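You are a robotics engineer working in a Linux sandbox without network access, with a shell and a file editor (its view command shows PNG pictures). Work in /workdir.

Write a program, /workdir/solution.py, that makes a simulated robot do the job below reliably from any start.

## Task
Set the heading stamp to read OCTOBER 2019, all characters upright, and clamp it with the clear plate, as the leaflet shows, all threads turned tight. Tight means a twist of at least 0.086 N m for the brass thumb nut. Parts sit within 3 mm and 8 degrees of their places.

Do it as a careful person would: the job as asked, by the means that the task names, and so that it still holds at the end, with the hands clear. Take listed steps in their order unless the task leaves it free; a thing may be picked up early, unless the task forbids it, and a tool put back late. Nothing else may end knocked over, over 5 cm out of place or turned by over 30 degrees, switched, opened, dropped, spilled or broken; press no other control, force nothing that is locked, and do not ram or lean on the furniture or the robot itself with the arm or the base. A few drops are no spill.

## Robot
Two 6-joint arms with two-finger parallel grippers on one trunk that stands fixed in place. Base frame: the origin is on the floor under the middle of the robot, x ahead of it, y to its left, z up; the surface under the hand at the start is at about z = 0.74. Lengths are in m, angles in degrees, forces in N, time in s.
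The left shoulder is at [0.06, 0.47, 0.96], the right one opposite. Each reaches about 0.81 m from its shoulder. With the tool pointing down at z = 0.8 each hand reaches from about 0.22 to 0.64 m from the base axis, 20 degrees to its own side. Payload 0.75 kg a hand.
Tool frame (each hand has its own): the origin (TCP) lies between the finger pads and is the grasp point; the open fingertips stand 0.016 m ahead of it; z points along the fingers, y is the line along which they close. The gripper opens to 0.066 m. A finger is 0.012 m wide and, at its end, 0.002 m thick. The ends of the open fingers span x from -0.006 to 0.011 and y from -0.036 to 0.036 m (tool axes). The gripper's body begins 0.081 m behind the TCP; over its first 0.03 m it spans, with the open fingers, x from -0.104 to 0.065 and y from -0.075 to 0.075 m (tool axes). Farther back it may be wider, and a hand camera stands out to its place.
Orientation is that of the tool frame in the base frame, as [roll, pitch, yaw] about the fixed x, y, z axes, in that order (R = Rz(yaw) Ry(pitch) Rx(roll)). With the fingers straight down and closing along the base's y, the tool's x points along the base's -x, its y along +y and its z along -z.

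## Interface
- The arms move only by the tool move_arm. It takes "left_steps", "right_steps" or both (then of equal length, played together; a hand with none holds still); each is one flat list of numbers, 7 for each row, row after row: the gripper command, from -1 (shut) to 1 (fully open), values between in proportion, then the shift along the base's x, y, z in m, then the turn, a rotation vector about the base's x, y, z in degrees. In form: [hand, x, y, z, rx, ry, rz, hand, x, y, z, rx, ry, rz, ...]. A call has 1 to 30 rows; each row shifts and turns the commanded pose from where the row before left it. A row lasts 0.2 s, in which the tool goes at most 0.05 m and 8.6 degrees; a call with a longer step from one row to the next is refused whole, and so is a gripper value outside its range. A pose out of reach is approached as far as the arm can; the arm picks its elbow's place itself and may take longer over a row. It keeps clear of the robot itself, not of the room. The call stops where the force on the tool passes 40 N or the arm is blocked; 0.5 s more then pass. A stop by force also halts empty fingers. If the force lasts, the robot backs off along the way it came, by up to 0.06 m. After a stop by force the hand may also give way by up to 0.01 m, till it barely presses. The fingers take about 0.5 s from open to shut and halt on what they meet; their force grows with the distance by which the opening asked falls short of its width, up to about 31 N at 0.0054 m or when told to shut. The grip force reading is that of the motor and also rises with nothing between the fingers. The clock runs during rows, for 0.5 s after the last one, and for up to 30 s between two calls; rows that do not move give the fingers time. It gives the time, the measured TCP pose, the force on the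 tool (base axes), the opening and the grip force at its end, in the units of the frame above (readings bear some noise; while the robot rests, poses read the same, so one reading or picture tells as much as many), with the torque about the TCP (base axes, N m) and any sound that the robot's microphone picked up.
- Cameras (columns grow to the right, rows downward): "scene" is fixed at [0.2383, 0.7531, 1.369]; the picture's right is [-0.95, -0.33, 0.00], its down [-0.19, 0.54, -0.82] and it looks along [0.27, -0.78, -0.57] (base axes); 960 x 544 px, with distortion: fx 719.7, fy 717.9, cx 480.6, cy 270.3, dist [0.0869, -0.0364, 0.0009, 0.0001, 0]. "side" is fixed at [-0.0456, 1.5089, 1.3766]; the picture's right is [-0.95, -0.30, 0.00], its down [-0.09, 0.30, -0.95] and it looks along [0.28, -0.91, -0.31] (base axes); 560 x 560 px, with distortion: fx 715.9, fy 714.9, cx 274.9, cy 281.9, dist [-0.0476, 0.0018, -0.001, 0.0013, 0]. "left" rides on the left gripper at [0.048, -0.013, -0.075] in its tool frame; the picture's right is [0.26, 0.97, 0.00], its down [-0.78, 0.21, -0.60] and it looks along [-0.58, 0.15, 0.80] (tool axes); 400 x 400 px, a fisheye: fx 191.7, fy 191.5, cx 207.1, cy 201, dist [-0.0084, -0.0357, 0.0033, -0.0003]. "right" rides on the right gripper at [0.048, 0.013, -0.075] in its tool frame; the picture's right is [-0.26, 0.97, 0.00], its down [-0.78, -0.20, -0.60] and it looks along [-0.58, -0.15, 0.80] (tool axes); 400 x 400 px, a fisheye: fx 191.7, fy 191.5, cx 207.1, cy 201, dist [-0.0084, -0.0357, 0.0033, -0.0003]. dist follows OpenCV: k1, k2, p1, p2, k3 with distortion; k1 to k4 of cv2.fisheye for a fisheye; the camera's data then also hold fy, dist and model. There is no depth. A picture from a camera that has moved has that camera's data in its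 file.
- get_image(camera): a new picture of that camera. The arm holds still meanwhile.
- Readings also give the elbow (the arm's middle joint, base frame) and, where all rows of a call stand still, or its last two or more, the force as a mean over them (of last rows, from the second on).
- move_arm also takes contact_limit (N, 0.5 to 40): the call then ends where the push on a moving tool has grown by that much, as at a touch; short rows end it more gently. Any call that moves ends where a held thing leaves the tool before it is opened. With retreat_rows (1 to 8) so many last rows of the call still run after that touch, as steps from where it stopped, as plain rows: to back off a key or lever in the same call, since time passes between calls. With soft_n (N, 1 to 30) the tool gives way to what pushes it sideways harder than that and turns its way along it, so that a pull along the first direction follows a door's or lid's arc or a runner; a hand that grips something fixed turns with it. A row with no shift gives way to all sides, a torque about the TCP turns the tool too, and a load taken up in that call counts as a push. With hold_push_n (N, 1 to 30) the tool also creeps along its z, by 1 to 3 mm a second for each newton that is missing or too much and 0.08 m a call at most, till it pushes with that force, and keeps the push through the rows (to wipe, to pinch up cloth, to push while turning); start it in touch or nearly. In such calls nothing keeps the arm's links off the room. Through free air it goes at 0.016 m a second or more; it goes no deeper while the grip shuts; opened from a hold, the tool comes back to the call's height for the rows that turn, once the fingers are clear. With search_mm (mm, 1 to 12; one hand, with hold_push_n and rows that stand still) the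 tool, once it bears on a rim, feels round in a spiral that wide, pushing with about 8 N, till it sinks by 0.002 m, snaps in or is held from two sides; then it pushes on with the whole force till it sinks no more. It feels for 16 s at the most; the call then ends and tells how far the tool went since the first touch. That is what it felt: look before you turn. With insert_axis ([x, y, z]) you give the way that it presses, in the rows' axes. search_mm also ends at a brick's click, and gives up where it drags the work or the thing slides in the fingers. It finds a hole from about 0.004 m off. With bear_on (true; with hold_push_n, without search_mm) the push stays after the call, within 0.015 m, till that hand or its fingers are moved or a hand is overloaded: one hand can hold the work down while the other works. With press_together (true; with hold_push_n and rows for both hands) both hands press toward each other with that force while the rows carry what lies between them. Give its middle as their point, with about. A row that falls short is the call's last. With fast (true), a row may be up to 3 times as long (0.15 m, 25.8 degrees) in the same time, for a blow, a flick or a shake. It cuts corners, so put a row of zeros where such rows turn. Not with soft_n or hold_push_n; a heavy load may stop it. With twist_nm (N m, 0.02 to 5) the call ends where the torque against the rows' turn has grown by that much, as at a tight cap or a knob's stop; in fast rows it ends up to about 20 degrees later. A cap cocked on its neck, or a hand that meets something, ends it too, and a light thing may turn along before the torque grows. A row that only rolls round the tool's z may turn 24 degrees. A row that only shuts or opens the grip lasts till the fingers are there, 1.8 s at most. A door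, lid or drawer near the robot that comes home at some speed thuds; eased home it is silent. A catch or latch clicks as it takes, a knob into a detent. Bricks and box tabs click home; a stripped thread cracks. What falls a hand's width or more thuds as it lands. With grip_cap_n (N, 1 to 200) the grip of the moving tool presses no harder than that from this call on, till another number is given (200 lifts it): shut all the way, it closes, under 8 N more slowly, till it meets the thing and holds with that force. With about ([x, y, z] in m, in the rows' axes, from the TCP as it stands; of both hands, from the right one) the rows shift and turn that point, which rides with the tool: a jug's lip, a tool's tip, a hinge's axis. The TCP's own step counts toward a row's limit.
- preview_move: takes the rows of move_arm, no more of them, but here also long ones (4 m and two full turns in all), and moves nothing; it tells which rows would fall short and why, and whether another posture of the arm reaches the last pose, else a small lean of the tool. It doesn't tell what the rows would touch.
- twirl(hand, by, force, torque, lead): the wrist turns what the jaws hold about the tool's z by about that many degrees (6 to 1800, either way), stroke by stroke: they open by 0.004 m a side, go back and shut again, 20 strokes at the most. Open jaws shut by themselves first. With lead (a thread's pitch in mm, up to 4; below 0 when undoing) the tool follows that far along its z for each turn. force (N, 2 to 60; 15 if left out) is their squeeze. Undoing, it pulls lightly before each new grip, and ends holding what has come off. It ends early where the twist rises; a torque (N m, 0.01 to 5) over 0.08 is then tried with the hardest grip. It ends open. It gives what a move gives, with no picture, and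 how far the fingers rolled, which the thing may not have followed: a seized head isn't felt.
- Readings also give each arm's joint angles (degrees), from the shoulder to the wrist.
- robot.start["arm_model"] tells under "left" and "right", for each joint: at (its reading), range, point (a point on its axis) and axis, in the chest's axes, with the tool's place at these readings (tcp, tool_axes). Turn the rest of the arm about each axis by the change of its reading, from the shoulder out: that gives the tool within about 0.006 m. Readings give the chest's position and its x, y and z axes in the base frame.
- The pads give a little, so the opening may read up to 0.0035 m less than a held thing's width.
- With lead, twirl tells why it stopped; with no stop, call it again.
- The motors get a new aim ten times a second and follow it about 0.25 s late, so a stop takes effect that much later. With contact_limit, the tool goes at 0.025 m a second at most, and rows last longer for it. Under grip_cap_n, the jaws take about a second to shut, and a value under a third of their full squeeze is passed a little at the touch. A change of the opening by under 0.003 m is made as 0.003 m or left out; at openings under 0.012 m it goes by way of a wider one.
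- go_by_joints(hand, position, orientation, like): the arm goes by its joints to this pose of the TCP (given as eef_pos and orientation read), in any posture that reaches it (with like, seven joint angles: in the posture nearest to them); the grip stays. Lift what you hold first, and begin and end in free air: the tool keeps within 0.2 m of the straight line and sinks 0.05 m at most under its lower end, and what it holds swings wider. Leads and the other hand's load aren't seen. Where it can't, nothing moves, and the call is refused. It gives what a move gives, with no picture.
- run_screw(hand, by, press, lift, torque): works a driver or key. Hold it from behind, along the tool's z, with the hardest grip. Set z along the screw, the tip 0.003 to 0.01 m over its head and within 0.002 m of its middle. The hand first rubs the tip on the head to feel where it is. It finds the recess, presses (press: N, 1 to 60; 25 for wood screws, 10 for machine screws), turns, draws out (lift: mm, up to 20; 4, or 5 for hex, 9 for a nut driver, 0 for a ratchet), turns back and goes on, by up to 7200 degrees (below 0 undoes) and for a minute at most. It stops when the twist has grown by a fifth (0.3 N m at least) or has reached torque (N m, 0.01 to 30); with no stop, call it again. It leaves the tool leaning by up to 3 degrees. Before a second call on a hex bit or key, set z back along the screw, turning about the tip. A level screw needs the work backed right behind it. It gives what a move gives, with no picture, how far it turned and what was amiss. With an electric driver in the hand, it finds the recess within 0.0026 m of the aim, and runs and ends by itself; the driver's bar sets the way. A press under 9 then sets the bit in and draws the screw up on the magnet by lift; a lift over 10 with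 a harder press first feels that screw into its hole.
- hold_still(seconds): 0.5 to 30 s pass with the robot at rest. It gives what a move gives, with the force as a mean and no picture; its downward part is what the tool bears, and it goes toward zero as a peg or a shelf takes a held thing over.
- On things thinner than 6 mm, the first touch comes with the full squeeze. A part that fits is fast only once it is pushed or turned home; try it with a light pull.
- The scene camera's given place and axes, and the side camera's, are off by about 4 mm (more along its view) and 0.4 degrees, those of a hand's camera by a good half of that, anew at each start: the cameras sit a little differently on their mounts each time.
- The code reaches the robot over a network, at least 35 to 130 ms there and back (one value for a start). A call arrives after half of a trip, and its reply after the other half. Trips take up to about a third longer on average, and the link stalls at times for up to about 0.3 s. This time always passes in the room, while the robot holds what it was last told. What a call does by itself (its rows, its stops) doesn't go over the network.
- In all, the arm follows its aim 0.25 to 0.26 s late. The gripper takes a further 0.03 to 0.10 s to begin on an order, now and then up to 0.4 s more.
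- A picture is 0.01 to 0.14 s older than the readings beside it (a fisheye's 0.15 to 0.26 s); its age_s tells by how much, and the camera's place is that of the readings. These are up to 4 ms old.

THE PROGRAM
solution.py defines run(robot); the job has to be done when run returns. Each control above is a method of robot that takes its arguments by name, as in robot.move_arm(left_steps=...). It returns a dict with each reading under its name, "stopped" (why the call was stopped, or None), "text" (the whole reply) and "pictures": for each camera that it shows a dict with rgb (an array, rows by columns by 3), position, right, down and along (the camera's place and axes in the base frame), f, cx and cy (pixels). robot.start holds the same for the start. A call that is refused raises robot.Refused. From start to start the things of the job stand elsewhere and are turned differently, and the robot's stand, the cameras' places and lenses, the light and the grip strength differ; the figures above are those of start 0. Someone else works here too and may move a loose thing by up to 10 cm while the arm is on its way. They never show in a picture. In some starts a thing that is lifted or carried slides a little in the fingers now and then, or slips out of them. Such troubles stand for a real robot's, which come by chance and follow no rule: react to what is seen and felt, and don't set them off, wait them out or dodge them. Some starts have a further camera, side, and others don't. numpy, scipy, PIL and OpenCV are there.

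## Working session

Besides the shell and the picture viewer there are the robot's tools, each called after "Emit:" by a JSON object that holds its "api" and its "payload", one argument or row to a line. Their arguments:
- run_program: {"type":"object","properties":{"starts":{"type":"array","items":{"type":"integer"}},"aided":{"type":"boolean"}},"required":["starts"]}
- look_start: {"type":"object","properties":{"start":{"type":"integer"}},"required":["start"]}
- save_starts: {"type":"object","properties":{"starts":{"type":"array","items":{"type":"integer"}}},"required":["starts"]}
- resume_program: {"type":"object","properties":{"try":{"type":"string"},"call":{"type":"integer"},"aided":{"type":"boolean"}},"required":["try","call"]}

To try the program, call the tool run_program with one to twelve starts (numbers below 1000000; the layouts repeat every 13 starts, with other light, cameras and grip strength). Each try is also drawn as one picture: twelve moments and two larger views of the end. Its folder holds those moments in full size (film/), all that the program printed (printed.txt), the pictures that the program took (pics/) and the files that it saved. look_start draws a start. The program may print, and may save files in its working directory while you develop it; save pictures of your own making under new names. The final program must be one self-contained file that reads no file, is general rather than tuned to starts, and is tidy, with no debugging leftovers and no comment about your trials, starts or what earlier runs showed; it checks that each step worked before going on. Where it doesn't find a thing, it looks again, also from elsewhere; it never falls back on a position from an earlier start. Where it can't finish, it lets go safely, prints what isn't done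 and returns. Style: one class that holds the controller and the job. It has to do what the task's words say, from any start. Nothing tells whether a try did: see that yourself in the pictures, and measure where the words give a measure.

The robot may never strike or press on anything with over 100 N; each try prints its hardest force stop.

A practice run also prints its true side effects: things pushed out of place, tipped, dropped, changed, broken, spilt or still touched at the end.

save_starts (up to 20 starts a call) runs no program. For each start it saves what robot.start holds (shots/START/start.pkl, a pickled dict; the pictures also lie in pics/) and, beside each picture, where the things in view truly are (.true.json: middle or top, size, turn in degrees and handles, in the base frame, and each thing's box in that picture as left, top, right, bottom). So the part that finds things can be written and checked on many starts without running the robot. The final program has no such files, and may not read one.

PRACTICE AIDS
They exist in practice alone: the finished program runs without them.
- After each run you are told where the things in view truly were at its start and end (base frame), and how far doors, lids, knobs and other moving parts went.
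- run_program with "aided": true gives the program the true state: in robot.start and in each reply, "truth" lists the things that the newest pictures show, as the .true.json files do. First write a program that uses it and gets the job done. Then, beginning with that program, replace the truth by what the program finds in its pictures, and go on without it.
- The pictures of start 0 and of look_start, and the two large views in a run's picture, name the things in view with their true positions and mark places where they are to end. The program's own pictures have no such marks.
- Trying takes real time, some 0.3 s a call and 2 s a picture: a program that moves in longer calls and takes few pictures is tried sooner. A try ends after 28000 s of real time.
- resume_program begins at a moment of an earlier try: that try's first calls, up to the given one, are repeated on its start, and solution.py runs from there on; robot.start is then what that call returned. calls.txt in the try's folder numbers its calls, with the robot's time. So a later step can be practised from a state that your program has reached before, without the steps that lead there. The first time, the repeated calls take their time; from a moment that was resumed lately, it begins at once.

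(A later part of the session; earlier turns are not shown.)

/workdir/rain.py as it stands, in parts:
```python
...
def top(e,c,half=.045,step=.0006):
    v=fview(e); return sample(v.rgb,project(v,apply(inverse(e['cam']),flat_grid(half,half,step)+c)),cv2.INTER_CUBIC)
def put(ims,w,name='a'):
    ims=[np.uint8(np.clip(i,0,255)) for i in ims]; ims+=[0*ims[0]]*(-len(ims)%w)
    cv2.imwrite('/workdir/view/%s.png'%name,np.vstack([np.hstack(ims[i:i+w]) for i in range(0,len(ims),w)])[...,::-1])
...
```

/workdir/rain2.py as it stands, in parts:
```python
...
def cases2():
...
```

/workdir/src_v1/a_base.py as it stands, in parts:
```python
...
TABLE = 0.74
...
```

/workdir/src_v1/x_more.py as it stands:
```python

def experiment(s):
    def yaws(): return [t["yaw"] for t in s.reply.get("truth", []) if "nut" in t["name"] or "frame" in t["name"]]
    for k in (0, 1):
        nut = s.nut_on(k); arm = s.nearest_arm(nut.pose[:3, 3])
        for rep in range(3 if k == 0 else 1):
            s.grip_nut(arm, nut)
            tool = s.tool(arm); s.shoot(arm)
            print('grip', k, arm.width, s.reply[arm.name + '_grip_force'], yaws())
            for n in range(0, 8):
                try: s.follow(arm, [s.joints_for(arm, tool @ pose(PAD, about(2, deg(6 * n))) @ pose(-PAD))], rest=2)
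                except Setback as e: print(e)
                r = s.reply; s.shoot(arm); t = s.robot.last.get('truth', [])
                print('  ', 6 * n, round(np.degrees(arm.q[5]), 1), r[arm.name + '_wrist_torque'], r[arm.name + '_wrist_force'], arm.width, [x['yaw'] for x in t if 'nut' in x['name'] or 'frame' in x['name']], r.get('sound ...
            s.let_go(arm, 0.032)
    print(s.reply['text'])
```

```bash
cd /workdir && cat src/p_job.py src/z_dev.py
```

```text
    # ------------------------------------------------------------ the plate

    def loose(self, kind):
        return [thing for thing in self.things if thing.kind == kind and thing not in self.mounted]

    def pick(self, kind, near):
        if not self.loose(kind):
            self.look_for(lambda: self.loose(kind))
        return min(self.loose(kind), key=lambda thing: norm(thing.pose[:2, 3] - near[:2]))

    def plate_pose(self, height=LEDGE + PEG_HEIGHT, turn=0.0):
        return self.frame.pose @ pose([0, 0, height + KNOB_HEIGHT], about(2, turn))

    def sight(self, shot, kind, place, within):
        """Where a picture shows the plate's knob or a nut near this place, or None."""
        fit = fit_round(shot.view, self.camera(shot), kind, place)
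        print("   sits", kind, np.round((inverse(place) @ fit.pose)[:2, 3] * 1e3, 1), round(fit.score, 2), round(fit.shown, 2))  #DBG
        good = fit.score > (0.45 if kind == "nut" else 0.2) and norm(fit.pose[:2, 3] - place[:2, 3]) < within
        return fit.pose if good else None

    def set_plate(self):
        plate = self.pick("plate", self.frame.pose[:3, 3])
        arm = self.fetch(plate, [self.plate_pose(turn=turn) for turn in (0, np.pi)])
        if arm is None:
            return
        turn = min((0, np.pi), key=lambda turn: self.strain(arm, self.plate_pose(turn=turn) @ arm.grip))

        def holes():
            place = inverse(self.frame.pose) @ self.tool(arm) @ inverse(arm.grip)
            return apply(place, [(x, 0, -KNOB_HEIGHT) for x in (-STUD_X, STUD_X)])

        for twist in deg([0, 0, 0.7, -0.7, 1.4, -1.4]):
            def goal(height):
                return self.plate_pose(height, turn + twist) @ arm.grip

            self.hover_over_frame(arm, lambda: goal(STUD_HEIGHT + 0.01))
            self.glide(arm, goal(STUD_HEIGHT + 0.006), goal(STUD_HEIGHT - 0.009), back=raised)
            print("   plate peck", round(np.degrees(lean_of(self.tool(arm)))), np.round(holes() * 1e3, 1).tolist(), self.reply[arm.name + "_wrist_force"])  #DBG
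            if holes()[:, 2].max() > STUD_HEIGHT - 0.0055:
                self.feel_down(arm, 5, 2.5)
                print("   plate search", np.round(holes() * 1e3, 1).tolist(), (self.reply["stopped"] or "")[30:])  #DBG
            else:
                self.move(arm, raised(self.tool(arm), -0.008), stride=0.004)
                print("   plate seat", np.round(holes() * 1e3, 1).tolist())  #DBG
            if holes()[:, 2].max() < STUD_HEIGHT - 0.008:
                self.release(arm, self.plate_pose(turn=turn))
                return self.check_plate(arm, plate)
        raise Setback("the plate won't go onto the studs")

    def check_plate(self, arm, plate):
        """Makes sure that the plate's knob is over the frame's middle, if need be from several sides."""
        for turns in (None, ANY_SIDE, (1.6, 2.6), (-1.6, -2.6)):
            shot = self.shoot_at(arm, plate.pose[:3, 3], 0.14, turns) if turns else self.shoot(arm)
            if shot and (self.check_frame(shot) or not turns) and self.sight(shot, "plate", plate.pose, 0.003) is not None:
                return self.mounted.append(plate)
        self.forget(plate)
        self.lost_at = plate.pose[:3, 3]
        raise Setback("the plate isn't on the studs")

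    # ------------------------------------------------------------ bringing the frame within reach

    def stud(self, k, frame=None):
        return (self.frame.pose if frame is None else frame) @ pose([STUD_X * (2 * k - 1), 0, STUD_HEIGHT])

    def stretch(self, frame, studs=(0, 1)):
        """How far the farthest of these studs is from its nearest shoulder."""
        shoulders = np.array([arm.shoulder + arm.model[6:9] for arm in self.arms])
        return max(norm((self.stud(k, frame)[:3, 3] - shoulders)[:, :2]).min() for k in studs)

    def dragged(self, k, heading, studs, reach, but):
        """The frame's poses as stud k is drawn along a heading till the studs are in reach; None if it meets something."""
        poses, lever = [self.frame.pose], STUD_X * (2 * k - 1)
        least = min(0.012, self.clearance(poses, FRAME_BODY, but) - 0.001)
        while self.stretch(poses[-1], studs) > reach:
            step = 0.004 * about(2, heading - yaw_of(poses[-1]))[:, 0]
            turn = step[1] * lever / (lever ** 2 + 0.055 ** 2)
            poses.append(poses[-1] @ pose(step - [0, turn * lever, 0], about(2, turn)))
            if len(poses) > 40 or self.clearance(poses[-1:], FRAME_BODY, but) < least:
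                return None
        return poses

    def handle(self, k):
        """Where a stud or the nut on it is gripped, and its width there."""
        nut = self.nut_on(k)
        return (raised(nut.pose, -0.005)[:3, 3], 2 * NUT_RADIUS) if nut else (raised(self.stud(k), -0.001)[:3, 3], 0.006)

    def slide_frame(self):
        """Draws the frame along the table by a stud, since a nut can only be turned from straight above."""
        ways, riders = [], self.riders()
        parts = [part for part in self.loose_parts() if part not in riders]
        far = max((0, 1), key=lambda k: self.stretch(self.frame.pose, [k]))
        aims = [(k, (0, 1), EASY_REACH - 0.012, 0) for k in (0, 1)]
        aims.append((far, [far], self.stretch(self.frame.pose) - 0.045, 1))
        for (k, studs, reach, more_pulls), heading in itertools.product(aims, deg(np.arange(90, 271, 15))):
            poses, (start, width) = self.dragged(k, heading, studs, reach, riders + parts + [self.frame]), self.handle(k)
            if poses is None:
                continue
            gaps = [[distance_to(part, apply(place, FRAME_BODY)).min() for place in poses] for part in parts]
            struck = [part for part, gap in zip(parts, gaps) if min(gap) < min(0.012, gap[0] - 0.001)]
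            hand, ends = hand_points(width + 0.012), (start, apply(poses[-1] @ inverse(poses[0]), start))
            for arm, lean in itertools.product(self.arms, deg(np.arange(0, 36, 5))):
                tools = [grip_at(end, bearing(start - arm.shoulder), lean) for end in ends]
                cost = max(self.strain(arm, tool) for tool in tools) + 0.05 * len(poses) + more_pulls + 2 * len(struck)
                if cost < np.inf and self.clearance(tools, hand, [self.frame] + self.mounted) > 0.001:
                    ways.append((cost, struck, arm, k, poses, tools))
        if not ways:
            raise Setback("there is no room to draw the frame nearer")
        _, struck, arm, k, poses, tools = min(ways, key=lambda way: way[0])
        if struck:
            self.move_aside(struck, *poses)
        else:
            self.draw_frame(arm, k, poses, tools)

    def draw_frame(self, arm, k, poses, tools):
        grip, shift, width = inverse(self.frame.pose) @ tools[0], (tools[1] - tools[0])[:3, 3], self.handle(k)[1]
        arm.opening = width + 0.016
        self.hover_over_frame(arm, lambda: drawn_back(self.frame.pose @ grip, 0.03))
        self.descend(arm, self.frame.pose @ grip)
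        self.set_opening(arm, 0.0)
        start = self.tool(arm)
        print("   slide", arm.name, k, np.round(shift, 3), round(np.degrees(lean_of(start))), arm.width, round(self.stretch(self.frame.pose), 3))  #DBG
        if abs(arm.width - width + 0.001) < 0.003:
            with contextlib.suppress(Setback):
                self.move(arm, shifted(start, shift + 0.004 * unit(shift)), stride=0.004)
            print("   slid", np.round((self.tool(arm) - start)[:3, 3], 3), self.reply[arm.name + "_wrist_force"], arm.width, self.reply["stopped"])  #DBG
            share = np.clip((self.tool(arm) - start)[:3, 3] @ shift / (shift @ shift), 0, 1)
            self.put_frame(poses[round(share * (len(poses) - 1))])
        with contextlib.suppress(Setback):
            self.let_go(arm, width + 0.018)
        self.view_frame(arm)

    # ------------------------------------------------------------ the nuts

    def nut_on(self, k):
        return next((nut for nut in self.mounted if nut.kind == "nut" and nut.stud == k), None)

    def nut_pose(self, k, depth):
        """Where a nut is when its foot lies so deep under the top of a stud."""
        return raised(self.stud(k), NUT_HEIGHT - depth)

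    def wound_back(self, arm, place, grip):
        """The tool's pose for holding a nut at a place, with the wrist wound back for a stroke."""
        return place @ pose([0, 0, 0], about(2, self.joints_for(arm, place @ grip)[5] + STROKE / 2)) @ grip

    def stroke(self, arm, tool, angle, twist):
        """Turns the hand from a pose about the nut in its fingers; tells whether the nut's twist has stopped it."""
        turns = np.linspace(0, angle, int(abs(angle) / deg(8)) + 2)[1:]
        path = [self.joints_for(arm, tool @ pose(PAD, about(2, turn)) @ pose(-PAD)) for turn in turns]
        with contextlib.suppress(Setback):
            self.follow(arm, path, twist_nm=twist)
        return "torque" in (self.reply["stopped"] or "")

    def start_nut(self, k):
        """Sets a nut on a stud and gives it its first turn."""
        nut = self.pick("nut", self.stud(k)[:3, 3])
        arm = self.fetch(nut, [self.nut_pose(k, 0) @ pose([0, 0, 0], about(2, turn)) for turn in deg(np.arange(0, 360, 60))])
        if arm is None:
            return

        def goal(depth):
            return self.wound_back(arm, self.nut_pose(k, depth), arm.grip)

        def foot():
            return apply(inverse(self.stud(k)) @ self.tool(arm) @ inverse(arm.grip), -NUT_HEIGHT * UP)

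        for _ in range(3):
            self.hover_over_frame(arm, lambda: goal(-0.01))
            self.glide(arm, goal(-0.006), goal(LEAD_IN + 0.001), back=raised)
            print("   nut peck", np.round(foot() * 1e3, 1), self.reply[arm.name + "_wrist_force"])  #DBG
            self.stroke(arm, goal(LEAD_IN), STROKE, TIGHT)
            print("   nut roll", np.round(foot() * 1e3, 1), self.reply[arm.name + "_wrist_force"], self.reply["stopped"])  #DBG
            turned = arm.q[5] + STROKE / 2
            if arm.width < 0.004 or not self.reply["stopped"] and foot()[2] < -0.002 and norm(foot()[:2]) < 0.006:
                nut.stud, nut.turned, nut.seated, nut.stops, arm.held = k, turned, False, 0, None
                nut.pose = self.nut_pose(k, LEAD_IN)
                self.things.append(nut)
                self.mounted.append(nut)
                self.let_go(arm, 0.032)
                return
            self.stroke(arm, self.tool(arm), -turned - deg(10), TIGHT)
        raise Setback("the nut won't go onto its stud")

    def grip_nut(self, arm, nut):
        """Finds a nut on its stud and grips it with the wrist wound back."""
        depth, grip = min(LEAD_IN + THREAD * nut.turned / (2 * np.pi), SEAT), final_grips("nut")[0]
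        for _ in range(2):
            nut.pose, arm.opening = self.nut_pose(nut.stud, depth), 0.032
            self.hover(arm, raised(self.wound_back(arm, nut.pose, grip), 0.025), raised)
            seen = self.sight(self.shoot(arm), "nut", nut.pose, 0.006)
            if seen is not None:
                self.put_frame(shifted(self.frame.pose, (seen - nut.pose)[:3, 3]))
                self.descend(arm, self.wound_back(arm, seen, grip))
                self.set_opening(arm, 0.0)
                if 0.015 < arm.width < 0.021:
                    return
                self.let_go(arm, 0.032)
                raise Setback("the fingers have missed the nut")
            self.view_frame(arm)
            if not self.frame_in_reach():
                raise Setback("the frame has moved out of reach")
        self.mounted.remove(nut)
        self.forget(nut)
        self.lost_at = nut.pose[:3, 3]
        raise Setback("the nut isn't on its stud")

    def turn_nut(self, nut, angle, twist):
        """One stroke on a nut on its stud; tells whether it has ended at that twist."""
        arm = self.nearest_arm(nut.pose[:3, 3])
        self.grip_nut(arm, nut)
        start = arm.q[5]
        stopped = self.stroke(arm, self.tool(arm), angle, twist)
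        nut.turned += arm.q[5] - start
        print("   stroke", nut.stud, twist, round(np.degrees(nut.turned)), round(np.degrees(arm.q[5] - start)), stopped, arm.width, np.round((apply(self.tool(arm), PAD) - nut.pose[:3, 3]) * 1e3, 1), [t["yaw"] for t in self.reply.get("truth", []) if "nut" in t["name"]], self.reply.get("sound") or "")  #DBG
        self.let_go(arm, 0.032)
        return stopped

    def run_down(self, nut, most=np.inf):
        nut.seated = self.turn_nut(nut, min(STROKE, most - nut.turned), SEATED) and nut.turned > RUN_DOWN - 3 * np.pi

    def tighten(self, nut):
        """Counts a stop at the full twist; a second one has to come at once.

        Strokes are short here: fingers that slip on a tight nut roll off it and drag the frame.
        """
        before = nut.turned
        if self.turn_nut(nut, SHORT_STROKE, TIGHT) and (not nut.stops or nut.turned - before < deg(22)):
            nut.stops += 1

    # ------------------------------------------------------------ the job

    def pocket_done(self, k):
        return any(self.pocket_of(peg) == k and self.is_set(peg) for peg in self.things)

    def frame_in_reach(self):
        return self.stretch(self.frame.pose) < EASY_REACH + 0.005 * (len(self.mounted) > 1)

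    def steps(self):
        """The job in its order: each step's name, whether it is done, what brings it on, and how often that is tried."""
        partial = functools.partial
        yield "looking over the table", self.things, self.survey, 3
        yield "finding the frame", self.frame, self.look_for_frame, 2
        if not self.mounted:
            name = "drawing the empty frame nearer"
            put_off = self.tries[name] > 6 or any(map(self.is_set, self.things))
            yield name, self.frame_in_reach() or put_off, self.slide_frame, 7
            for k, glyph in enumerate(WORDS):
                yield f"setting peg {k + 1}, {glyph}", self.pocket_done(k), partial(self.set_peg, k), 14
            yield "reading the words", self.proofread, self.read_words, 4
            yield "laying the plate on", False, self.set_plate, 8
        yield "drawing the frame nearer", self.frame_in_reach(), self.slide_frame, 9
        for k in (0, 1):
            yield f"starting nut {k + 1}", self.nut_on(k), partial(self.start_nut, k), 8
            nut = self.nut_on(k)
            down = nut.seated or nut.turned > RUN_DOWN - deg(20)
            yield f"running nut {k + 1} down", down, partial(self.run_down, nut, RUN_DOWN), 18
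        nuts = [self.nut_on(k) for k in (1, 0)]
        for nut in nuts:
            yield f"seating nut {nut.stud + 1}", nut.seated, partial(self.run_down, nut), 7
        for stops, nut in itertools.product((1, 2), nuts):
            name = f"tightening nut {nut.stud + 1}"
            yield name, nut.stops >= stops or self.tries[name] >= 5 * stops, partial(self.tighten, nut), 10
        yield "feeling the full twist on both nuts", all(nut.stops for nut in nuts), None, 0

    def attempt(self, action):
        """Runs an action with empty hands; a setback only ends it."""
        try:
            for arm in self.arms:
                if arm.held:
                    self.empty_hand(arm)
            action()
        except (Setback, self.robot.Refused, ValueError, cv2.error) as setback:
            if isinstance(setback, (ValueError, cv2.error)): print(traceback.format_exc())  #DBG
            print("Setback:", setback)

    def withdraw(self):
        for arm in self.arms:
            arm.opening = FULL_OPENING
            self.park(arm)

    def run(self):
        while step := next((step for step in self.steps() if not step[1]), None):
            name, _, action, most = step
            self.tries[name] += 1
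            if self.tries[name] > most:
                break
            if self.tries[name] == 1: print(name, self.reply["time_s"])  #DBG
            self.attempt(action)
        for _ in range(3):
            if not all(arm.parked for arm in self.arms):
                self.attempt(self.withdraw)
        print(f"Not done: {step[0]}, and what follows it." if step else "Done.")


def run(robot):
    StampSetter(robot).run()


import pickle, traceback, builtins, base64, zlib, io
builtins.Thing = Thing; Thing.__module__ = 'builtins'
SNAP = None
class _P(pickle.Pickler):
    def persistent_id(self, o): return 1 if isinstance(o, np.ndarray) and o.size > 100000 else None
class _U(pickle.Unpickler):
    def persistent_load(self, i): return None
class _Counted:
    def __init__(s, r): s.r = r; s.n = 0; s.start = r.start; s.Refused = r.Refused
    def __getattr__(s, name):
        def g(*a, **k):
            s.n += 1; s.last = getattr(s.r, name)(*a, **k)
            odd = [l for l in s.last['text'].split('\n') if name != 'get_image' and l and not l.startswith(('left_', 'right_', 'chest', 'time_s', 'truth', 'left joints allow', 'right joints allow')) and 'sank and bears' not in l]
            if odd: print('   text', name, odd)
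            if name == 'go_by_joints': print('   sync')
            return s.last
        return g
def run(robot):
    robot = _Counted(robot); log = []; snaps = {}
    if SNAP:
        s = StampSetter.__new__(StampSetter); robot.n, state = _U(io.BytesIO(zlib.decompress(base64.b64decode(SNAP)))).load()
        s.proofread = True; s.tries = collections.Counter(); vars(s).update(state); s.robot = robot
        for t in s.mounted: t.stops = getattr(t, 'stops', 0); t.seated = getattr(t, 'seated', False)
    else:
        s = StampSetter(robot)
    shoot = s.shoot
    globals()['print'] = lambda *a: builtins.print('[%d]' % robot.n, *a, file=open('log.txt', 'a'))
    def logged(arm):
        shot = shoot(arm)
        log.append(dict(call=robot.n, hand=arm.name, q=arm.q, view=SimpleNamespace(**{**vars(shot.view), 'rgb': np.uint8(shot.view.rgb)}), truth=robot.last.get('truth'), width=arm.width, grip=arm.grip,
                        held=arm.held and arm.held.kind, glyph=arm.held and arm.held.glyph, tool=s.tool(arm), mount=arm.fingers and mount_of(arm),
                        things=[(t.kind, t.glyph, t.pose.copy(), t.boxes) for t in s.things]))
        return shot
    s.shoot = logged
    def snap():
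        f = io.BytesIO(); _P(f).dump((robot.n, {k: v for k, v in vars(s).items() if k != 'robot' and not callable(v)} | {'reply': {k: v for k, v in s.reply.items() if k != 'pictures'}}))
        snaps[robot.n] = base64.b64encode(zlib.compress(f.getvalue())).decode()
    for name in ('slide_frame', 'set_peg', 'set_plate', 'start_nut', 'run_down', 'tighten'):
        def wrapf(f):
            def g(*a):
                snap(); return f(*a)
            return g
        if hasattr(s, name): setattr(s, name, wrapf(getattr(s, name)))
    try:
        globals().get('experiment', StampSetter.run)(s)
    except Exception:
        print(traceback.format_exc())
    snap()
    pickle.dump(log, open('log.pkl', 'wb')); pickle.dump(snaps, open('snaps.pkl', 'wb'))
```

```bash
cd /workdir && cat stray.py t39.py rain2.py rain.py ed.py src/x_drop.py; ./final.sh
```

```text
TILTS = {"peg": (90, 40, 65, 120, 180), "nut": (0, 90), "plate": (0, 20)}
def centred(kind, middle, turn):
    return pose(middle, turn) @ pose(-SHAPES[kind][0].mean(0))

def fit_astray(sights, kind, point):
    def fits(place):
        return [match_shape(*sight, kind, [place], 0.002, 0.001) for sight in sights]
    def agreement(place):
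        return sum(fit.score * fit.shown for fit in fits(place))
    def at(level):
        return on_level(pose(eye), point - eye, level)
    eye = sights[0][1][:3, 3]
    turns = [about(2, deg(heading)) @ about(1, deg(tilt)) for tilt in TILTS[kind] for heading in range(0, 360 if tilt else 1, 15 if kind == "peg" else 30)]
    for reach in (0.012, 0.004):
        place = match_shape(*sights[0], kind, [centred(kind, point, turn) for turn in turns], reach, 0.001).pose
        point = apply(place, SHAPES[kind][0].mean(0))
        place = max((centred(kind, at(level), place[:3, :3]) for level in TABLE + np.arange(0.006, 0.075, 0.003)), key=agreement)
        point = apply(place, SHAPES[kind][0].mean(0))
    return place, point, fits(place)
from rain2 import *
import time
exec(open('stray.py').read())
C,S=cases2(); ims=[]
for i,c in enumerate(C):
    t=c['truth']; p=np.array(t['centre']); k=c['kind']
    if t['tilt']<10 and k=='peg': continue
    sg=sights_of(c['close']); t0=time.time()
    guess=on_level(pose(sg[0][1][:3,3]),p+[0,0,.004*(k=='plate')]-sg[0][1][:3,3],TABLE+.03)
    place,pt,fs=fit_astray(sg,k,guess)
    print(i,c['run'],k,'z',round((p[2]-TABLE)*1e3),t['tilt'],'->',np.round((pt-p)*1e3),round(np.degrees(np.arccos(place[2,2]))),[round(f.score,2) for f in fs],round(time.time()-t0,1))
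    for (v,cam),e in zip(sg,c['close']):
        im=np.uint8(np.clip(top(e,pt,.032,.0006),0,255)).copy()
        for part in SHAPES[k][:3:2]:
            q=(on_level(pose(cam[:3,3]),apply(place,part)-cam[:3,3],pt[2])-pt)[:,:2]*[1,-1]/.0006+53
            cv2.polylines(im,[np.int32(cv2.convexHull(np.float32(q)).round())],True,(0,0,255),1)
        cv2.putText(im,str(i),(2,12),0,.4,(0,0,255),1); ims.append(im)
put(ims[:84],12)
from rain import *
def cases2():
    cache='/tmp/cases2.pkl'
    if os.path.exists(cache): return pickle.load(open(cache,'rb'))
    out=[];sweeps=[]
    for r in sorted(glob.glob('/workdir/runs/04[89]_start*')+glob.glob('/workdir/runs/05[01]_start*')):
        L=pickle.load(open(r+'/log.pkl','rb'))
        for e in L: e['cam']=e['tool']@e['mount']
        for d in pickle.load(open(r+'/drops.pkl','rb')):
            es=[e for e in L if d['first']<e['call']<=d['last']]
            if d['kind']=='sweep': sweeps.append(dict(d,run=r.split('start')[1],shots=es)); continue
            ts=[t for t in es[-1]['truth'] if t['name']==d['truth']['name']]
            d['truth']=min(ts,key=lambda t:norm(np.array(t['centre'])-d['truth']['centre']))
            out.append(dict(d,run=r.split('start')[1],ring=[e for e in es if e['call']<=d['mid']],close=[e for e in es if e['call']>d['mid']]))
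    pickle.dump((out,sweeps),open(cache,'wb')); return out,sweeps
def known_of(e): return [make_thing(k,P,b.tolist(),glyph=g) for k,g,P,b in e['things'] if g or k in('rack','leaflet','frame')]
def sights_of(es): return [(fview(e),e['cam']) for e in es]
import pickle,builtins,re,sys
exec(open('/workdir/load.py').read()); builtins.Thing=Thing
import os
def cases(pattern='047'):
    cache='/tmp/cases_%s.pkl'%pattern
    if os.path.exists(cache): return pickle.load(open(cache,'rb'))
    out=[]
    for r in sorted(glob.glob('/workdir/runs/%s_start*'%pattern)):
        L=pickle.load(open(r+'/log.pkl','rb'))
        for d in pickle.load(open(r+'/drops.pkl','rb')):
            es=[e for e in L if d['first']<e['call']<=d['last']]
            for e in es: e['cam']=e['tool']@e['mount']
            out.append(dict(d,run=r.split('start')[1],shots=es))
    pickle.dump(out,open(cache,'wb')); return out
def fview(e):
    v=SimpleNamespace(**vars(e['view'])); v.rgb=np.float32(v.rgb); return v
def top(e,c,half=.045,step=.0006):
    v=fview(e); return sample(v.rgb,project(v,apply(inverse(e['cam']),flat_grid(half,half,step)+c)),cv2.INTER_CUBIC)
def put(ims,w,name='a'):
    ims=[np.uint8(np.clip(i,0,255)) for i in ims]; ims+=[0*ims[0]]*(-len(ims)%w)
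    cv2.imwrite('/workdir/view/%s.png'%name,np.vstack([np.hstack(ims[i:i+w]) for i in range(0,len(ims),w)])[...,::-1])
if __name__=='__main__':
    C=cases(); ims=[]
    sel=[(i,c) for i,c in enumerate(C) if eval(sys.argv[1],dict(c=c,t=c['truth'],k=c['kind'],z=c['truth']['centre'][2]-.74,i=i))]
    for i,c in sel:
        for e in c['shots'][1:1+int(sys.argv[2])]:
            im=np.ascontiguousarray(top(e,np.array(c['truth']['centre']),float(sys.argv[3]),float(sys.argv[3])/80)); cv2.putText(im,'%d z%d t%d'%(i,round((c['truth']['centre'][2]-.74)*1e3),c['truth']['tilt']),(2,12),0,.4,(0,0,255),1); ims.append(im)
    put(ims[:40],8); print(len(ims))

def sub(path, old, new, count=1):
    path='/workdir/src/'+path; s=open(path).read(); assert old in s, (path, old); open(path,'w').write(s.replace(old,new,count))
def between(path, a, b, new):
    path='/workdir/src/'+path; s=open(path).read(); i=s.index(a); j=s.index(b,i+1) if b else len(s); open(path,'w').write(s[:i]+new+s[j:])

def experiment(s):
    R = np.random.default_rng(int(abs(s.arms[0].q.sum()) * 1e4)); send = s.send; seen = set()
    def dropping(arm, rows, **o):
        t = arm.held
        if t is not None and not o and len(rows) > 9 and id(t) not in seen and rows[0][2] > 0.004 and abs(s.tool(arm)[2, 3] - 0.77) < 0.03:
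            seen.add(id(t))
            if R.random() < (0.2 if t.kind == 'peg' else 0.5) and s.dropped.count(t.kind) < (3 if t.kind == 'peg' else 1):
                k = int(R.integers(2, len(rows) - 3)); s.dropped.append(t.kind)
                send(arm, rows[:k]); arm.opening = 0.024; send(arm, [STILL] * 2); arm.opening = 0.0; send(arm, [STILL])
                arm.command, arm.in_step = arm.q, False
                print('DROP', t.kind, t.glyph, k, len(rows), np.round(s.tool(arm)[:3, 3], 3), s.robot.last.get('sound'))
                s.reply['stopped'] = 'injected drop'
                return True
        return send(arm, rows, **o)
    s.send = dropping; s.dropped = []
    s.run()
1940 solution.py
```

```bash
cd /workdir && grep -h -i "Setback" runs/0[34]*/printed.txt runs/0[34]*/log.txt 2>/dev/null | sed 's/\[[0-9]*\] //' | cut -c1-150 | sort | uniq -c | sort -rn | head -20; grep -l -i "left the\|slipped\|no longer" runs/0*/printed.txt runs/0*/log.txt 2>/dev/null
```

```text
     45 Setback: the fingers don't get down to their grip
     23 Setback: a part can't be found
     13 Setback: no way is free for the hand
     11 Setback: things have moved around the peg
     11 Setback: there is no room to draw the frame nearer
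      6 Setback: things have moved around the plate
      5 Setback: the plate isn't where it was
      4 Setback: the peg isn't where it was
      4 Setback: the nut isn't where it was
      3 Setback: the right arm has stopped: injected drop
      2 Setback: the peg won't go into its pocket
      2 Setback: the left arm has stopped: injected drop
      2 Setback: the frame has moved out of reach
      1 Setback: things have moved around the nut
      1 Setback: the right arm has stopped: stopped in row 9 (right hand): the force on the tool passed its limit at 51 N (the readings are from after the sto
      1 Setback: the right arm has stopped: stopped in row 8 (right hand): the held thing left the tool; the commanded pose is now the measured one
      1 Setback: the right arm has stopped: stopped in row 5 (right hand): the held thing left the tool; the commanded pose is now the measured one
      1 Setback: the right arm has stopped: stopped in row 29 (right hand): the held thing left the tool; the commanded pose is now the measured one
      1 Setback: the right arm has stopped: stopped in row 11 (right hand): the held thing left the tool; the commanded pose is now the measured one
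      1 Setback: the plate won't go onto the studs
runs/013_start3/printed.txt
runs/039_start202/printed.txt
runs/039_start203/printed.txt
runs/039_start209/printed.txt
runs/023_start0/log.txt
runs/025_start0/log.txt
runs/028_start3/log.txt
runs/028_start5/log.txt
runs/028_start7/log.txt
runs/029_start3/log.txt
runs/030_start3/log.txt
runs/035_start46/log.txt
runs/037_start46/log.txt
runs/040_start209/log.txt
runs/046_start209/log.txt
```

```bash
cd /workdir && cat src/x_rain.py src/x_more.py load.py; ls runs/039_start200; head -c 900 runs/039_start200/calls.txt
```

```text
def experiment(s):
    R = np.random.default_rng(int(abs(s.arms[0].q.sum()) * 1e4)); drops = []
    NAME = dict(zip('OCTBERNVM201983', 'o c t b e r n v m two zero one nine eight three'.split()))
    s.survey()
    for k in range(3):
        for _ in range(5):
            if not s.pocket_done(k): s.attempt(functools.partial(s.set_peg, k))
    racks = [t for t in s.things if t.kind == 'rack']
    def drop(thing, target, speed):
        ways = [w for w in s.ways_to_take(thing) if w[0] < 0.9 and askew(thing.kind, w[2]) < 0.05]
        for _, arm, grip in ways[:60]:
            put = None
            for yaw in deg(R.permutation(np.arange(0, 360, 30))):
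                place = raised(upright(thing.kind, target, yaw), 0.062)
                if s.reaches(arm, place @ grip, 0.02) and abs(s.joints_for(arm, place @ grip)[3]) < 0.7: put = place; break
            if put is not None: break
        else:
            return None
        s.take(arm, thing, grip)
        tool = put @ arm.grip; way = about(2, bearing(target - arm.shoulder[:2]) + R.uniform(-1.6, 1.6))[:, 0]
        s.travel(arm, shifted(tool, -way * (3 * speed + 0.3 * speed)))
        w = arm.width
        rows = [[-1 if i < 4 else 2 * (w + 0.008) / FULL_OPENING - 1, *(way * speed), 0, 0, 0] for i in range(6)]
        s.take_readings(s.robot.move_arm(**{arm.name + '_steps': [float(v) for r in rows for v in r]}))
        arm.command, arm.in_step, arm.held, arm.opening = arm.q, False, None, FULL_OPENING
        first = s.robot.n
        point = np.r_[target, TABLE + 0.02]
        s.shoot_at(s.nearest_arm(point), point, 0.2, ANY_SIDE)
        name = {'peg': ' %s peg' % NAME.get(thing.glyph), 'nut': 'nut', 'plate': 'plate'}[thing.kind]
        tr = [t for t in s.robot.last['truth'] if t['name'].endswith(name)]
        if not tr: print('DROP', thing.kind, 'lost'); return None
        t = min(tr, key=lambda t: norm(np.array(t['centre'][:2]) - target)); point = np.array(t['centre'])
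        print('DROP', thing.kind, thing.glyph, speed, 'target', np.round(target, 3), 'off', np.round((point[:2] - target) * 1e3), 'z', round((point[2] - TABLE) * 1e3), 'tilt', t['tilt'],
              'gap', [round(distance_to(o, point * [1, 1, 0] + UP * (TABLE + .005)) * 1e3) for o in racks + [s.frame]], 'call', first)
        for turns in (ANY_SIDE, (1.6, 2.6), (-1.6, -2.6)):
            s.shoot_at(s.nearest_arm(point), point, 0.14, turns)
        drops.append(dict(first=first, last=s.robot.n, kind=thing.kind, glyph=thing.glyph, truth=t))
        pickle.dump(drops, open('drops.pkl', 'wb'))
        return t
    def attempt(*a):
        try: return drop(*a)
        except (Setback, s.robot.Refused) as e:
            print('Setback', e)
            for arm in s.arms: arm.held = None
    def on(o, x, y): return apply(o.pose, [x, y, 0])[:2]
    targets = [(on(s.frame, 0.045, R.uniform(-.02, .02)), 0.005), (on(s.frame, -0.04, R.uniform(-.02, .02)), 0.005), (on(racks[0], 0.04, R.uniform(-.04, .04)), 0.02), (on(racks[0], -0.04, R.uniform(-.04, .04)), 0.04),
               (on(racks[1], R.uniform(-.03, .03), R.uniform(-.02, .02)), 0.01), (on(racks[1], R.uniform(-.03, .03), 0.056 * R.choice([-1, 1])), 0.01)]
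    for target, speed in targets + [(None, 0.04)] * 2:
        for peg in sorted((t for t in s.loose_parts() if t.kind == 'peg' and t.glyph), key=lambda t: norm(t.pose[:2, 3] - (target if target is not None else [.4, 0]))):
            at = target if target is not None else s.free_spots(peg, peg.pose[:3, 3] - [.1, 0, 0])[3][:2]
            if attempt(peg, at, speed) or peg not in s.things: break
    for nut, last in zip(s.loose('nut'), (on(s.frame, 0.0, -0.01), on(racks[0], 0, R.uniform(-.04, .04)))):
        for k in range(4):
            t = attempt(nut, last if k == 3 else s.free_spots(nut, np.array([.36, nut.pose[1, 3], 0]))[3][:2], 0.04 if k < 3 else 0.01)
            if not t or t['tilt'] > 10 or k == 3: break
            nut.pose = upright('nut', t['centre'], 0); s.things.append(nut)
    for plate in s.loose('plate'):
        attempt(plate, [on(s.frame, 0.02, 0.02), on(racks[0], 0.0, 0.06), on(racks[1], 0.03, 0.05)][R.integers(3)], 0.02)

def experiment(s):
    R = np.random.default_rng(1); drops = []
    for arm in s.arms: arm.held = None; arm.in_step = False
    seen = {}
    for shot in s.sweep():
        for t in s.robot.last['truth']:
            if ' peg' in t['name'] and 'holder' not in t['name'] and (t['tilt'] > 10 or t['centre'][2] > .768) or 'nut' in t['name'] or 'plate' in t['name']: seen[tuple(np.round(t['centre'], 2))] = t
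    drops.append(dict(first=0, last=s.robot.n, kind='sweep', glyph=None, truth=list(seen.values())))
    for t in seen.values():
        first = s.robot.n; p = np.array(t['centre']); lost = p + [*R.normal(0, .025, 2), 0]
        near = min(distance_to(o, p) for o in s.things if o.kind in ('rack', 'frame'))
        if near > .035 and 'nut' not in t['name'] and 'plate' not in t['name']: continue
        for shift in [(0, 0), (-0.08, 0), (0, 0.09), (0.08, 0), (0, -0.09)]:
            point = np.r_[lost[:2] + shift, TABLE + 0.02]; s.shoot_at(s.nearest_arm(point), point, 0.2, ANY_SIDE)
        mid = s.robot.n
        for slant in deg([0, 25, -25]): s.shoot_at(s.nearest_arm(p), p, 0.14, ANY_SIDE, slant)
        drops.append(dict(first=first, mid=mid, last=s.robot.n, kind='nut' if 'nut' in t['name'] else 'plate' if 'plate' in t['name'] else 'peg', glyph=None, truth=t))
    pickle.dump(drops, open('drops.pkl', 'wb'))
import pickle,glob,sys,numpy as np
for f in sorted(glob.glob('/workdir/src/[a-l]_*.py')): exec(compile(open(f).read(),f,'exec'))
RUNS=sorted(glob.glob('/workdir/runs/008_start*'))
NAME=dict(zip('o c t b e r n v m two zero one nine eight three'.split(),'OCTBERNVM201983'))
def load(r):
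    shots,things,sh=pickle.load(open(r+'/log.pkl','rb'))
    for s in shots: s['view']=make_view(s['pic'])
    for h in HANDS:
        S=[s for s in shots if s['cam']==h]; v=make_view(S[0]['pic']); v.rgb=np.percentile([s['view'].rgb for s in S[:8]],70,axis=0).astype(np.float32)
        m=inverse(fit_outline(v,inverse(inverse(S[0]['read'])@v.pose),finger_marks(),dark_edge,[.004]*3+[.004]*3,(9,5,3,2)).pose)
        hide_hand(v,m,.066)
        for s in S: s['mount']=m; s['view'].clear=v.clear.copy()
    return shots,things,sh
calls.txt
film.png
printed.txt
solution.py
1 0.8 s move_arm
2 1.7 s go_by_joints
3 3.9 s move_arm
4 4.8 s move_arm
5 5.6 s go_by_joints
6 9.0 s move_arm
7 9.2 s get_image
8 11.6 s move_arm
9 11.8 s get_image
10 14.3 s move_arm
11 14.4 s get_image
12 17.7 s move_arm
13 17.9 s get_image
14 20.7 s move_arm
15 20.8 s get_image
16 23.4 s move_arm
17 23.6 s get_image
18 26.6 s move_arm
19 26.8 s get_image
20 29.6 s move_arm
21 29.7 s get_image
22 32.4 s move_arm
23 32.5 s get_image
24 35.9 s move_arm
25 36.0 s get_image
26 38.5 s move_arm
27 38.6 s get_image
28 41.0 s move_arm
29 41.2 s get_image
30 44.9 s move_arm
31 47.3 s move_arm
32 47.4 s get_image
33 49.9 s move_arm
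34 50.0 s get_image
35 52.4 s move_arm
36 52.5 s get_image
37 55.6 s move_arm
38 55.7 s get_image
39 58.2 s move_arm
40 58.3 s get_image
41 59.2 s move_arm
42 60.0 s go_by_joints
43 62.5 s move_arm
44 62.6 s get_image
45 65.9 s move_arm
46 66.0 s get_image
47 68.4 s m
```

```bash
cd /workdir && for f in runs/039_start20[239]/printed.txt runs/013_start3/printed.txt; do echo == $f; cut -c1-130 $f | grep -i -B1 -A2 "left the" | head -12; done; for f in runs/023_start0 runs/025_start0 runs/028_start3 runs/028_start5 runs/028_start7 runs/029_start3 runs/030_start3 runs/035_start46 runs/037_start46 runs/040_start209 runs/046_start209; do echo == $f; grep -i -B2 -A2 "left the" $f/log.txt | sed 's/  */ /g' | cut -c1-120 | head -8; done
```

```text
== runs/039_start202/printed.txt
Setback: things have moved around the peg
Setback: the right arm has stopped: stopped in row 8 (right hand): the held thing left the tool; the commanded pose is now the mea
Done.
== runs/039_start203/printed.txt
Setback: the right arm has stopped: stopped in row 29 (right hand): the held thing left the tool; the commanded pose is now the me
Setback: the right arm has stopped: stopped in row 11 (right hand): the held thing left the tool; the commanded pose is now the me
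Setback: the nut isn't where it was
Setback: a part can't be found
== runs/039_start209/printed.txt
Setback: the right arm has stopped: stopped in row 5 (right hand): the held thing left the tool; the commanded pose is now the mea
Done.
== runs/013_start3/printed.txt
    raise Setback(f"the {arm.name} arm has stopped: {self.reply['stopped']}")
<run_path>.Setback: the right arm has stopped: stopped in row 4 (right hand): the held thing left the tool; the commanded pose is 

== runs/023_start0
[413] back (array([ 6.9, -5. , -7.7]), array([-2.7, 1.8]), [-9.4, -11.5, 1.6], [0.2, -0.21, -0.02], 0.0284, np.float64(-
[414] [([0.317, -0.185, 0.765], -116.0, 0), ([0.318, -0.184, 0.788], -116.0, 0), ([0.354, -0.108, 0.792], 39.0, 0)]
[416] turned (array([ 5.9, 9.8, -9.6]), array([-1.8, 1.1]), [-2.8, -3.6, -0.8], [0.24, -0.13, -0.05], 0.0, np.float64(-7
[418] back (array([ 8. , 10.4, -8. ]), array([-2.3, 1.1]), [-8.3, -8.5, 1.5], [0.13, -0.16, 0.07], 0.0281, np.float64(-1
[419] [([0.317, -0.181, 0.765], -114.0, 0), ([0.317, -0.181, 0.788], -114.0, 0), ([0.351, -0.103, 0.792], 53.0, 0)]
== runs/025_start0
[420] back (array([ 6.5, -9.2, -10.2]), array([-1.9, 1.6]), [-7.2, -6.8, -1.4], -0.06, 0.0343, array([-130.8, -130. ]), 
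[421] [([0.317, -0.184, 0.765], -115.0), ([0.352, -0.107, 0.791], -76.0)]
[423] turned (array([ 4. , -5. , -6.3]), array([-2. , 0.4]), [-2.1, -2.8, -0.7], -0.07, 0.0, array([129.4, 129.4]), 932.
[425] back (array([ 0.1, -2.5, -2.9]), array([-2.9, -0.9]), [3.8, 3.9, 0.0], 0.02, 0.034, array([-128.5, -130. ]), 937.0
[426] [([0.325, -0.17, 0.765], -116.0), ([0.362, -0.093, 0.791], -12.0)]
== runs/028_start3
[524] stroke 2051 0.018 -0.03 0.8 None None
[527] stray [0. 1.1 1.9]
[529] stroke 2281 0.0 0.04 0.0 stopped in row 20 (right hand): the held thing left the tool; the commanded pose is now t
[530] stray [-179.1 36.6 1.5]
[536] frame [-2.1 -2.7] -2.19
--
[546] sits nut [ 0.7 -0. ] 0.65 0.99 [[0.46, -0.59, -0.12], [0.43, -0.93, -0.52]]
[547] descended [-0.4 -0.9 1.9]
== runs/028_start5
[376] stroke 1398 0.0175 0.01 0.3 None None
[379] stray [-0.7 1.2 1.9]
[381] stroke 1461 0.0 -0.07 0.0 stopped in row 6 (right hand): the held thing left the tool; the commanded pose is now t
[388] descended [-1.7 -0.5 0.2]
[389] took right nut None width 0.0179 lean 0 room 0.026
== runs/028_start7
[71] slid [-0.036 -0.035 -0.007] [-2.1, -1.7, 0.8] 0.0
[71] frame [32.2 -6.9] 17.57
[73] SETBACK the right arm has stopped: stopped in row 13 (right hand): the held thing left the tool; the commanded pose
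[73] SETBACK there is no room to draw the frame nearer
[73] peg 0 O 130.7
--
[445] stroke 1118 0.0175 0.01 0.5 None None
[448] stray [0.4 2. 0.6]
== runs/029_start3
[626] frame [-0.4 -0.9] 0.0
[627] descended [ 1.3 -1.2 2.2]
[629] stroke 2404 0 0.0 -0.03 [5.1, 4.7, 0.9] [11.7 -9.2 -1.7] the held thing left the tool; None
[636] sits nut [ 0.7 -0.4] 0.67 1.0
[636] frame [ 0.7 -0.4] 0.0
[637] descended [ 0.7 0.9 -0.8]
[639] stroke 2491 0 0.0 -0.03 [5.9, 5.9, 0.5] [ 8.8 -9.4 -7.6] : the held thing left the tool None
[646] sits nut [ 0.2 -7.2] 0.73 1.0
== runs/030_start3
[557] 26 236.0 0.45 [-0.07, -0.05, 0.11] [-4.4, -0.8, 3.0] 0.0151 [-11.9 1.7 -7.6] [(-82.0, 0.788), (140.0, 0.788)] None
[558] 27 239.9 0.5 [0.09, -0.13, 0.11] [-4.1, -1.2, 2.4] 0.0142 [-12.8 2.7 -7.4] [(-82.0, 0.788), (140.0, 0.788)] None
[559] 28 243.6 0.0 [0.15, -0.19, 0.11] [-2.3, -1.6, -0.9] 0.0 [-16.8 5.5 -6.8] [(-82.0, 0.788), (141.0, 0.788)] stopped 
== runs/035_start46
[90] descended [1.4 1.1 2. ]
[91] slide right 0 [-0.042 -0.043 0. ] 15 0.0052 0.63
[92] slid [-0.045 -0.044 -0.004] [3.0, 3.7, 0.6] 0.0 stopped in row 17 (right hand): the held thing left the tool; the c
[92] frame [38.3 -7.9] 22.63
[98] frame [-18. -6.6] -8.79
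== runs/037_start46
[72] descended [ 1. -0.9 1. ]
[73] slide right 0 [-0.034 -0.034 0. ] 15 0.0052 0.63
[74] text move_arm ['stopped in row 14 (right hand): the held thing left the tool; the commanded pose is now the measure
[74] slid [-0.038 -0.037 -0.006] [2.9, 4.0, -0.6] 0.0 stopped in row 14 (right hand): the held thing left the tool; the 
[74] frame [32.2 -7. ] 17.6
[78] sync
== runs/040_start209
[103] descended [-1.7 -1.4 -1.7]
[104] slide right 1 [-0.031 -0.018 0. ] 10 0.0052 0.606
[105] text move_arm ['stopped in row 11 (right hand): the held thing left the tool; the commanded pose is now the measur
[105] slid [-0.036 -0.021 -0.006] [-1.5, -1.3, -0.5] 0.0 stopped in row 11 (right hand): the held thing left the tool; t
[105] frame [-24.6 -6.1] -12.33
[109] sync
== runs/046_start209
[399] descended [1. 1.4 0.5]
[400] took left plate None width 0.0148 lean 0 room 0.03
[401] text move_arm ['stopped in row 12 (left hand): the held thing left the tool; the commanded pose is now the measure
[401] Setback: the left arm has stopped: stopped in row 12 (left hand): the held thing left the tool; the commanded pose
[404] sync
[407] frame [-0.1 -0.3] -0.11
```

```bash
cd /workdir && cat > t40.py <<'E'
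from rain2 import *
C,S=cases2(); ims=[]
for i,c in enumerate(C):
    t=c['truth']; p=np.array(t['centre']); k=c['kind']
    if k!='peg': continue
    print(i,c['run'],round((p[2]-TABLE)*1e3),t['tilt'],len(c['ring']),len(c['close']),end=' | ')
    e=c['close'][0]
    im=np.uint8(np.clip(top(e,p,.04,.0005),0,255)).copy(); cv2.putText(im,'%d z%d t%d'%(i,round((p[2]-.74)*1e3),t['tilt']),(2,12),0,.4,(0,0,255),1); ims.append(im)
put(ims[:32],8); print(len(ims)); print(C[0]['truth'])
E
python3 t40.py
```

```text
0 3 26 90 5 3 | 1 3 26 90 5 3 | 2 3 8 90 5 3 | 3 3 8 90 5 3 | 4 3 26 90 5 3 | 8 3 25 27 5 3 | 9 8 34 0 5 3 | 10 8 26 90 5 3 | 11 8 8 90 5 3 | 12 8 26 90 5 3 | 13 8 8 90 5 3 | 14 8 35 0 5 3 | 18 10 34 0 5 3 | 19 10 25 116 5 3 | 20 10 8 90 5 3 | 21 10 26 126 5 3 | 22 10 27 90 5 3 | 23 10 26 90 5 3 | 27 13 35 38 5 3 | 28 13 8 90 5 3 | 29 13 8 90 5 3 | 30 13 8 90 5 3 | 31 13 26 90 5 3 | 23
{'name': 'letter o peg', 'centre': [0.506, 0.168, 0.766], 'size': [0.016, 0.016, 0.033], 'yaw': 86.0, 'tilt': 90, 'foot_top_z': [0.758, 0.774]}
```

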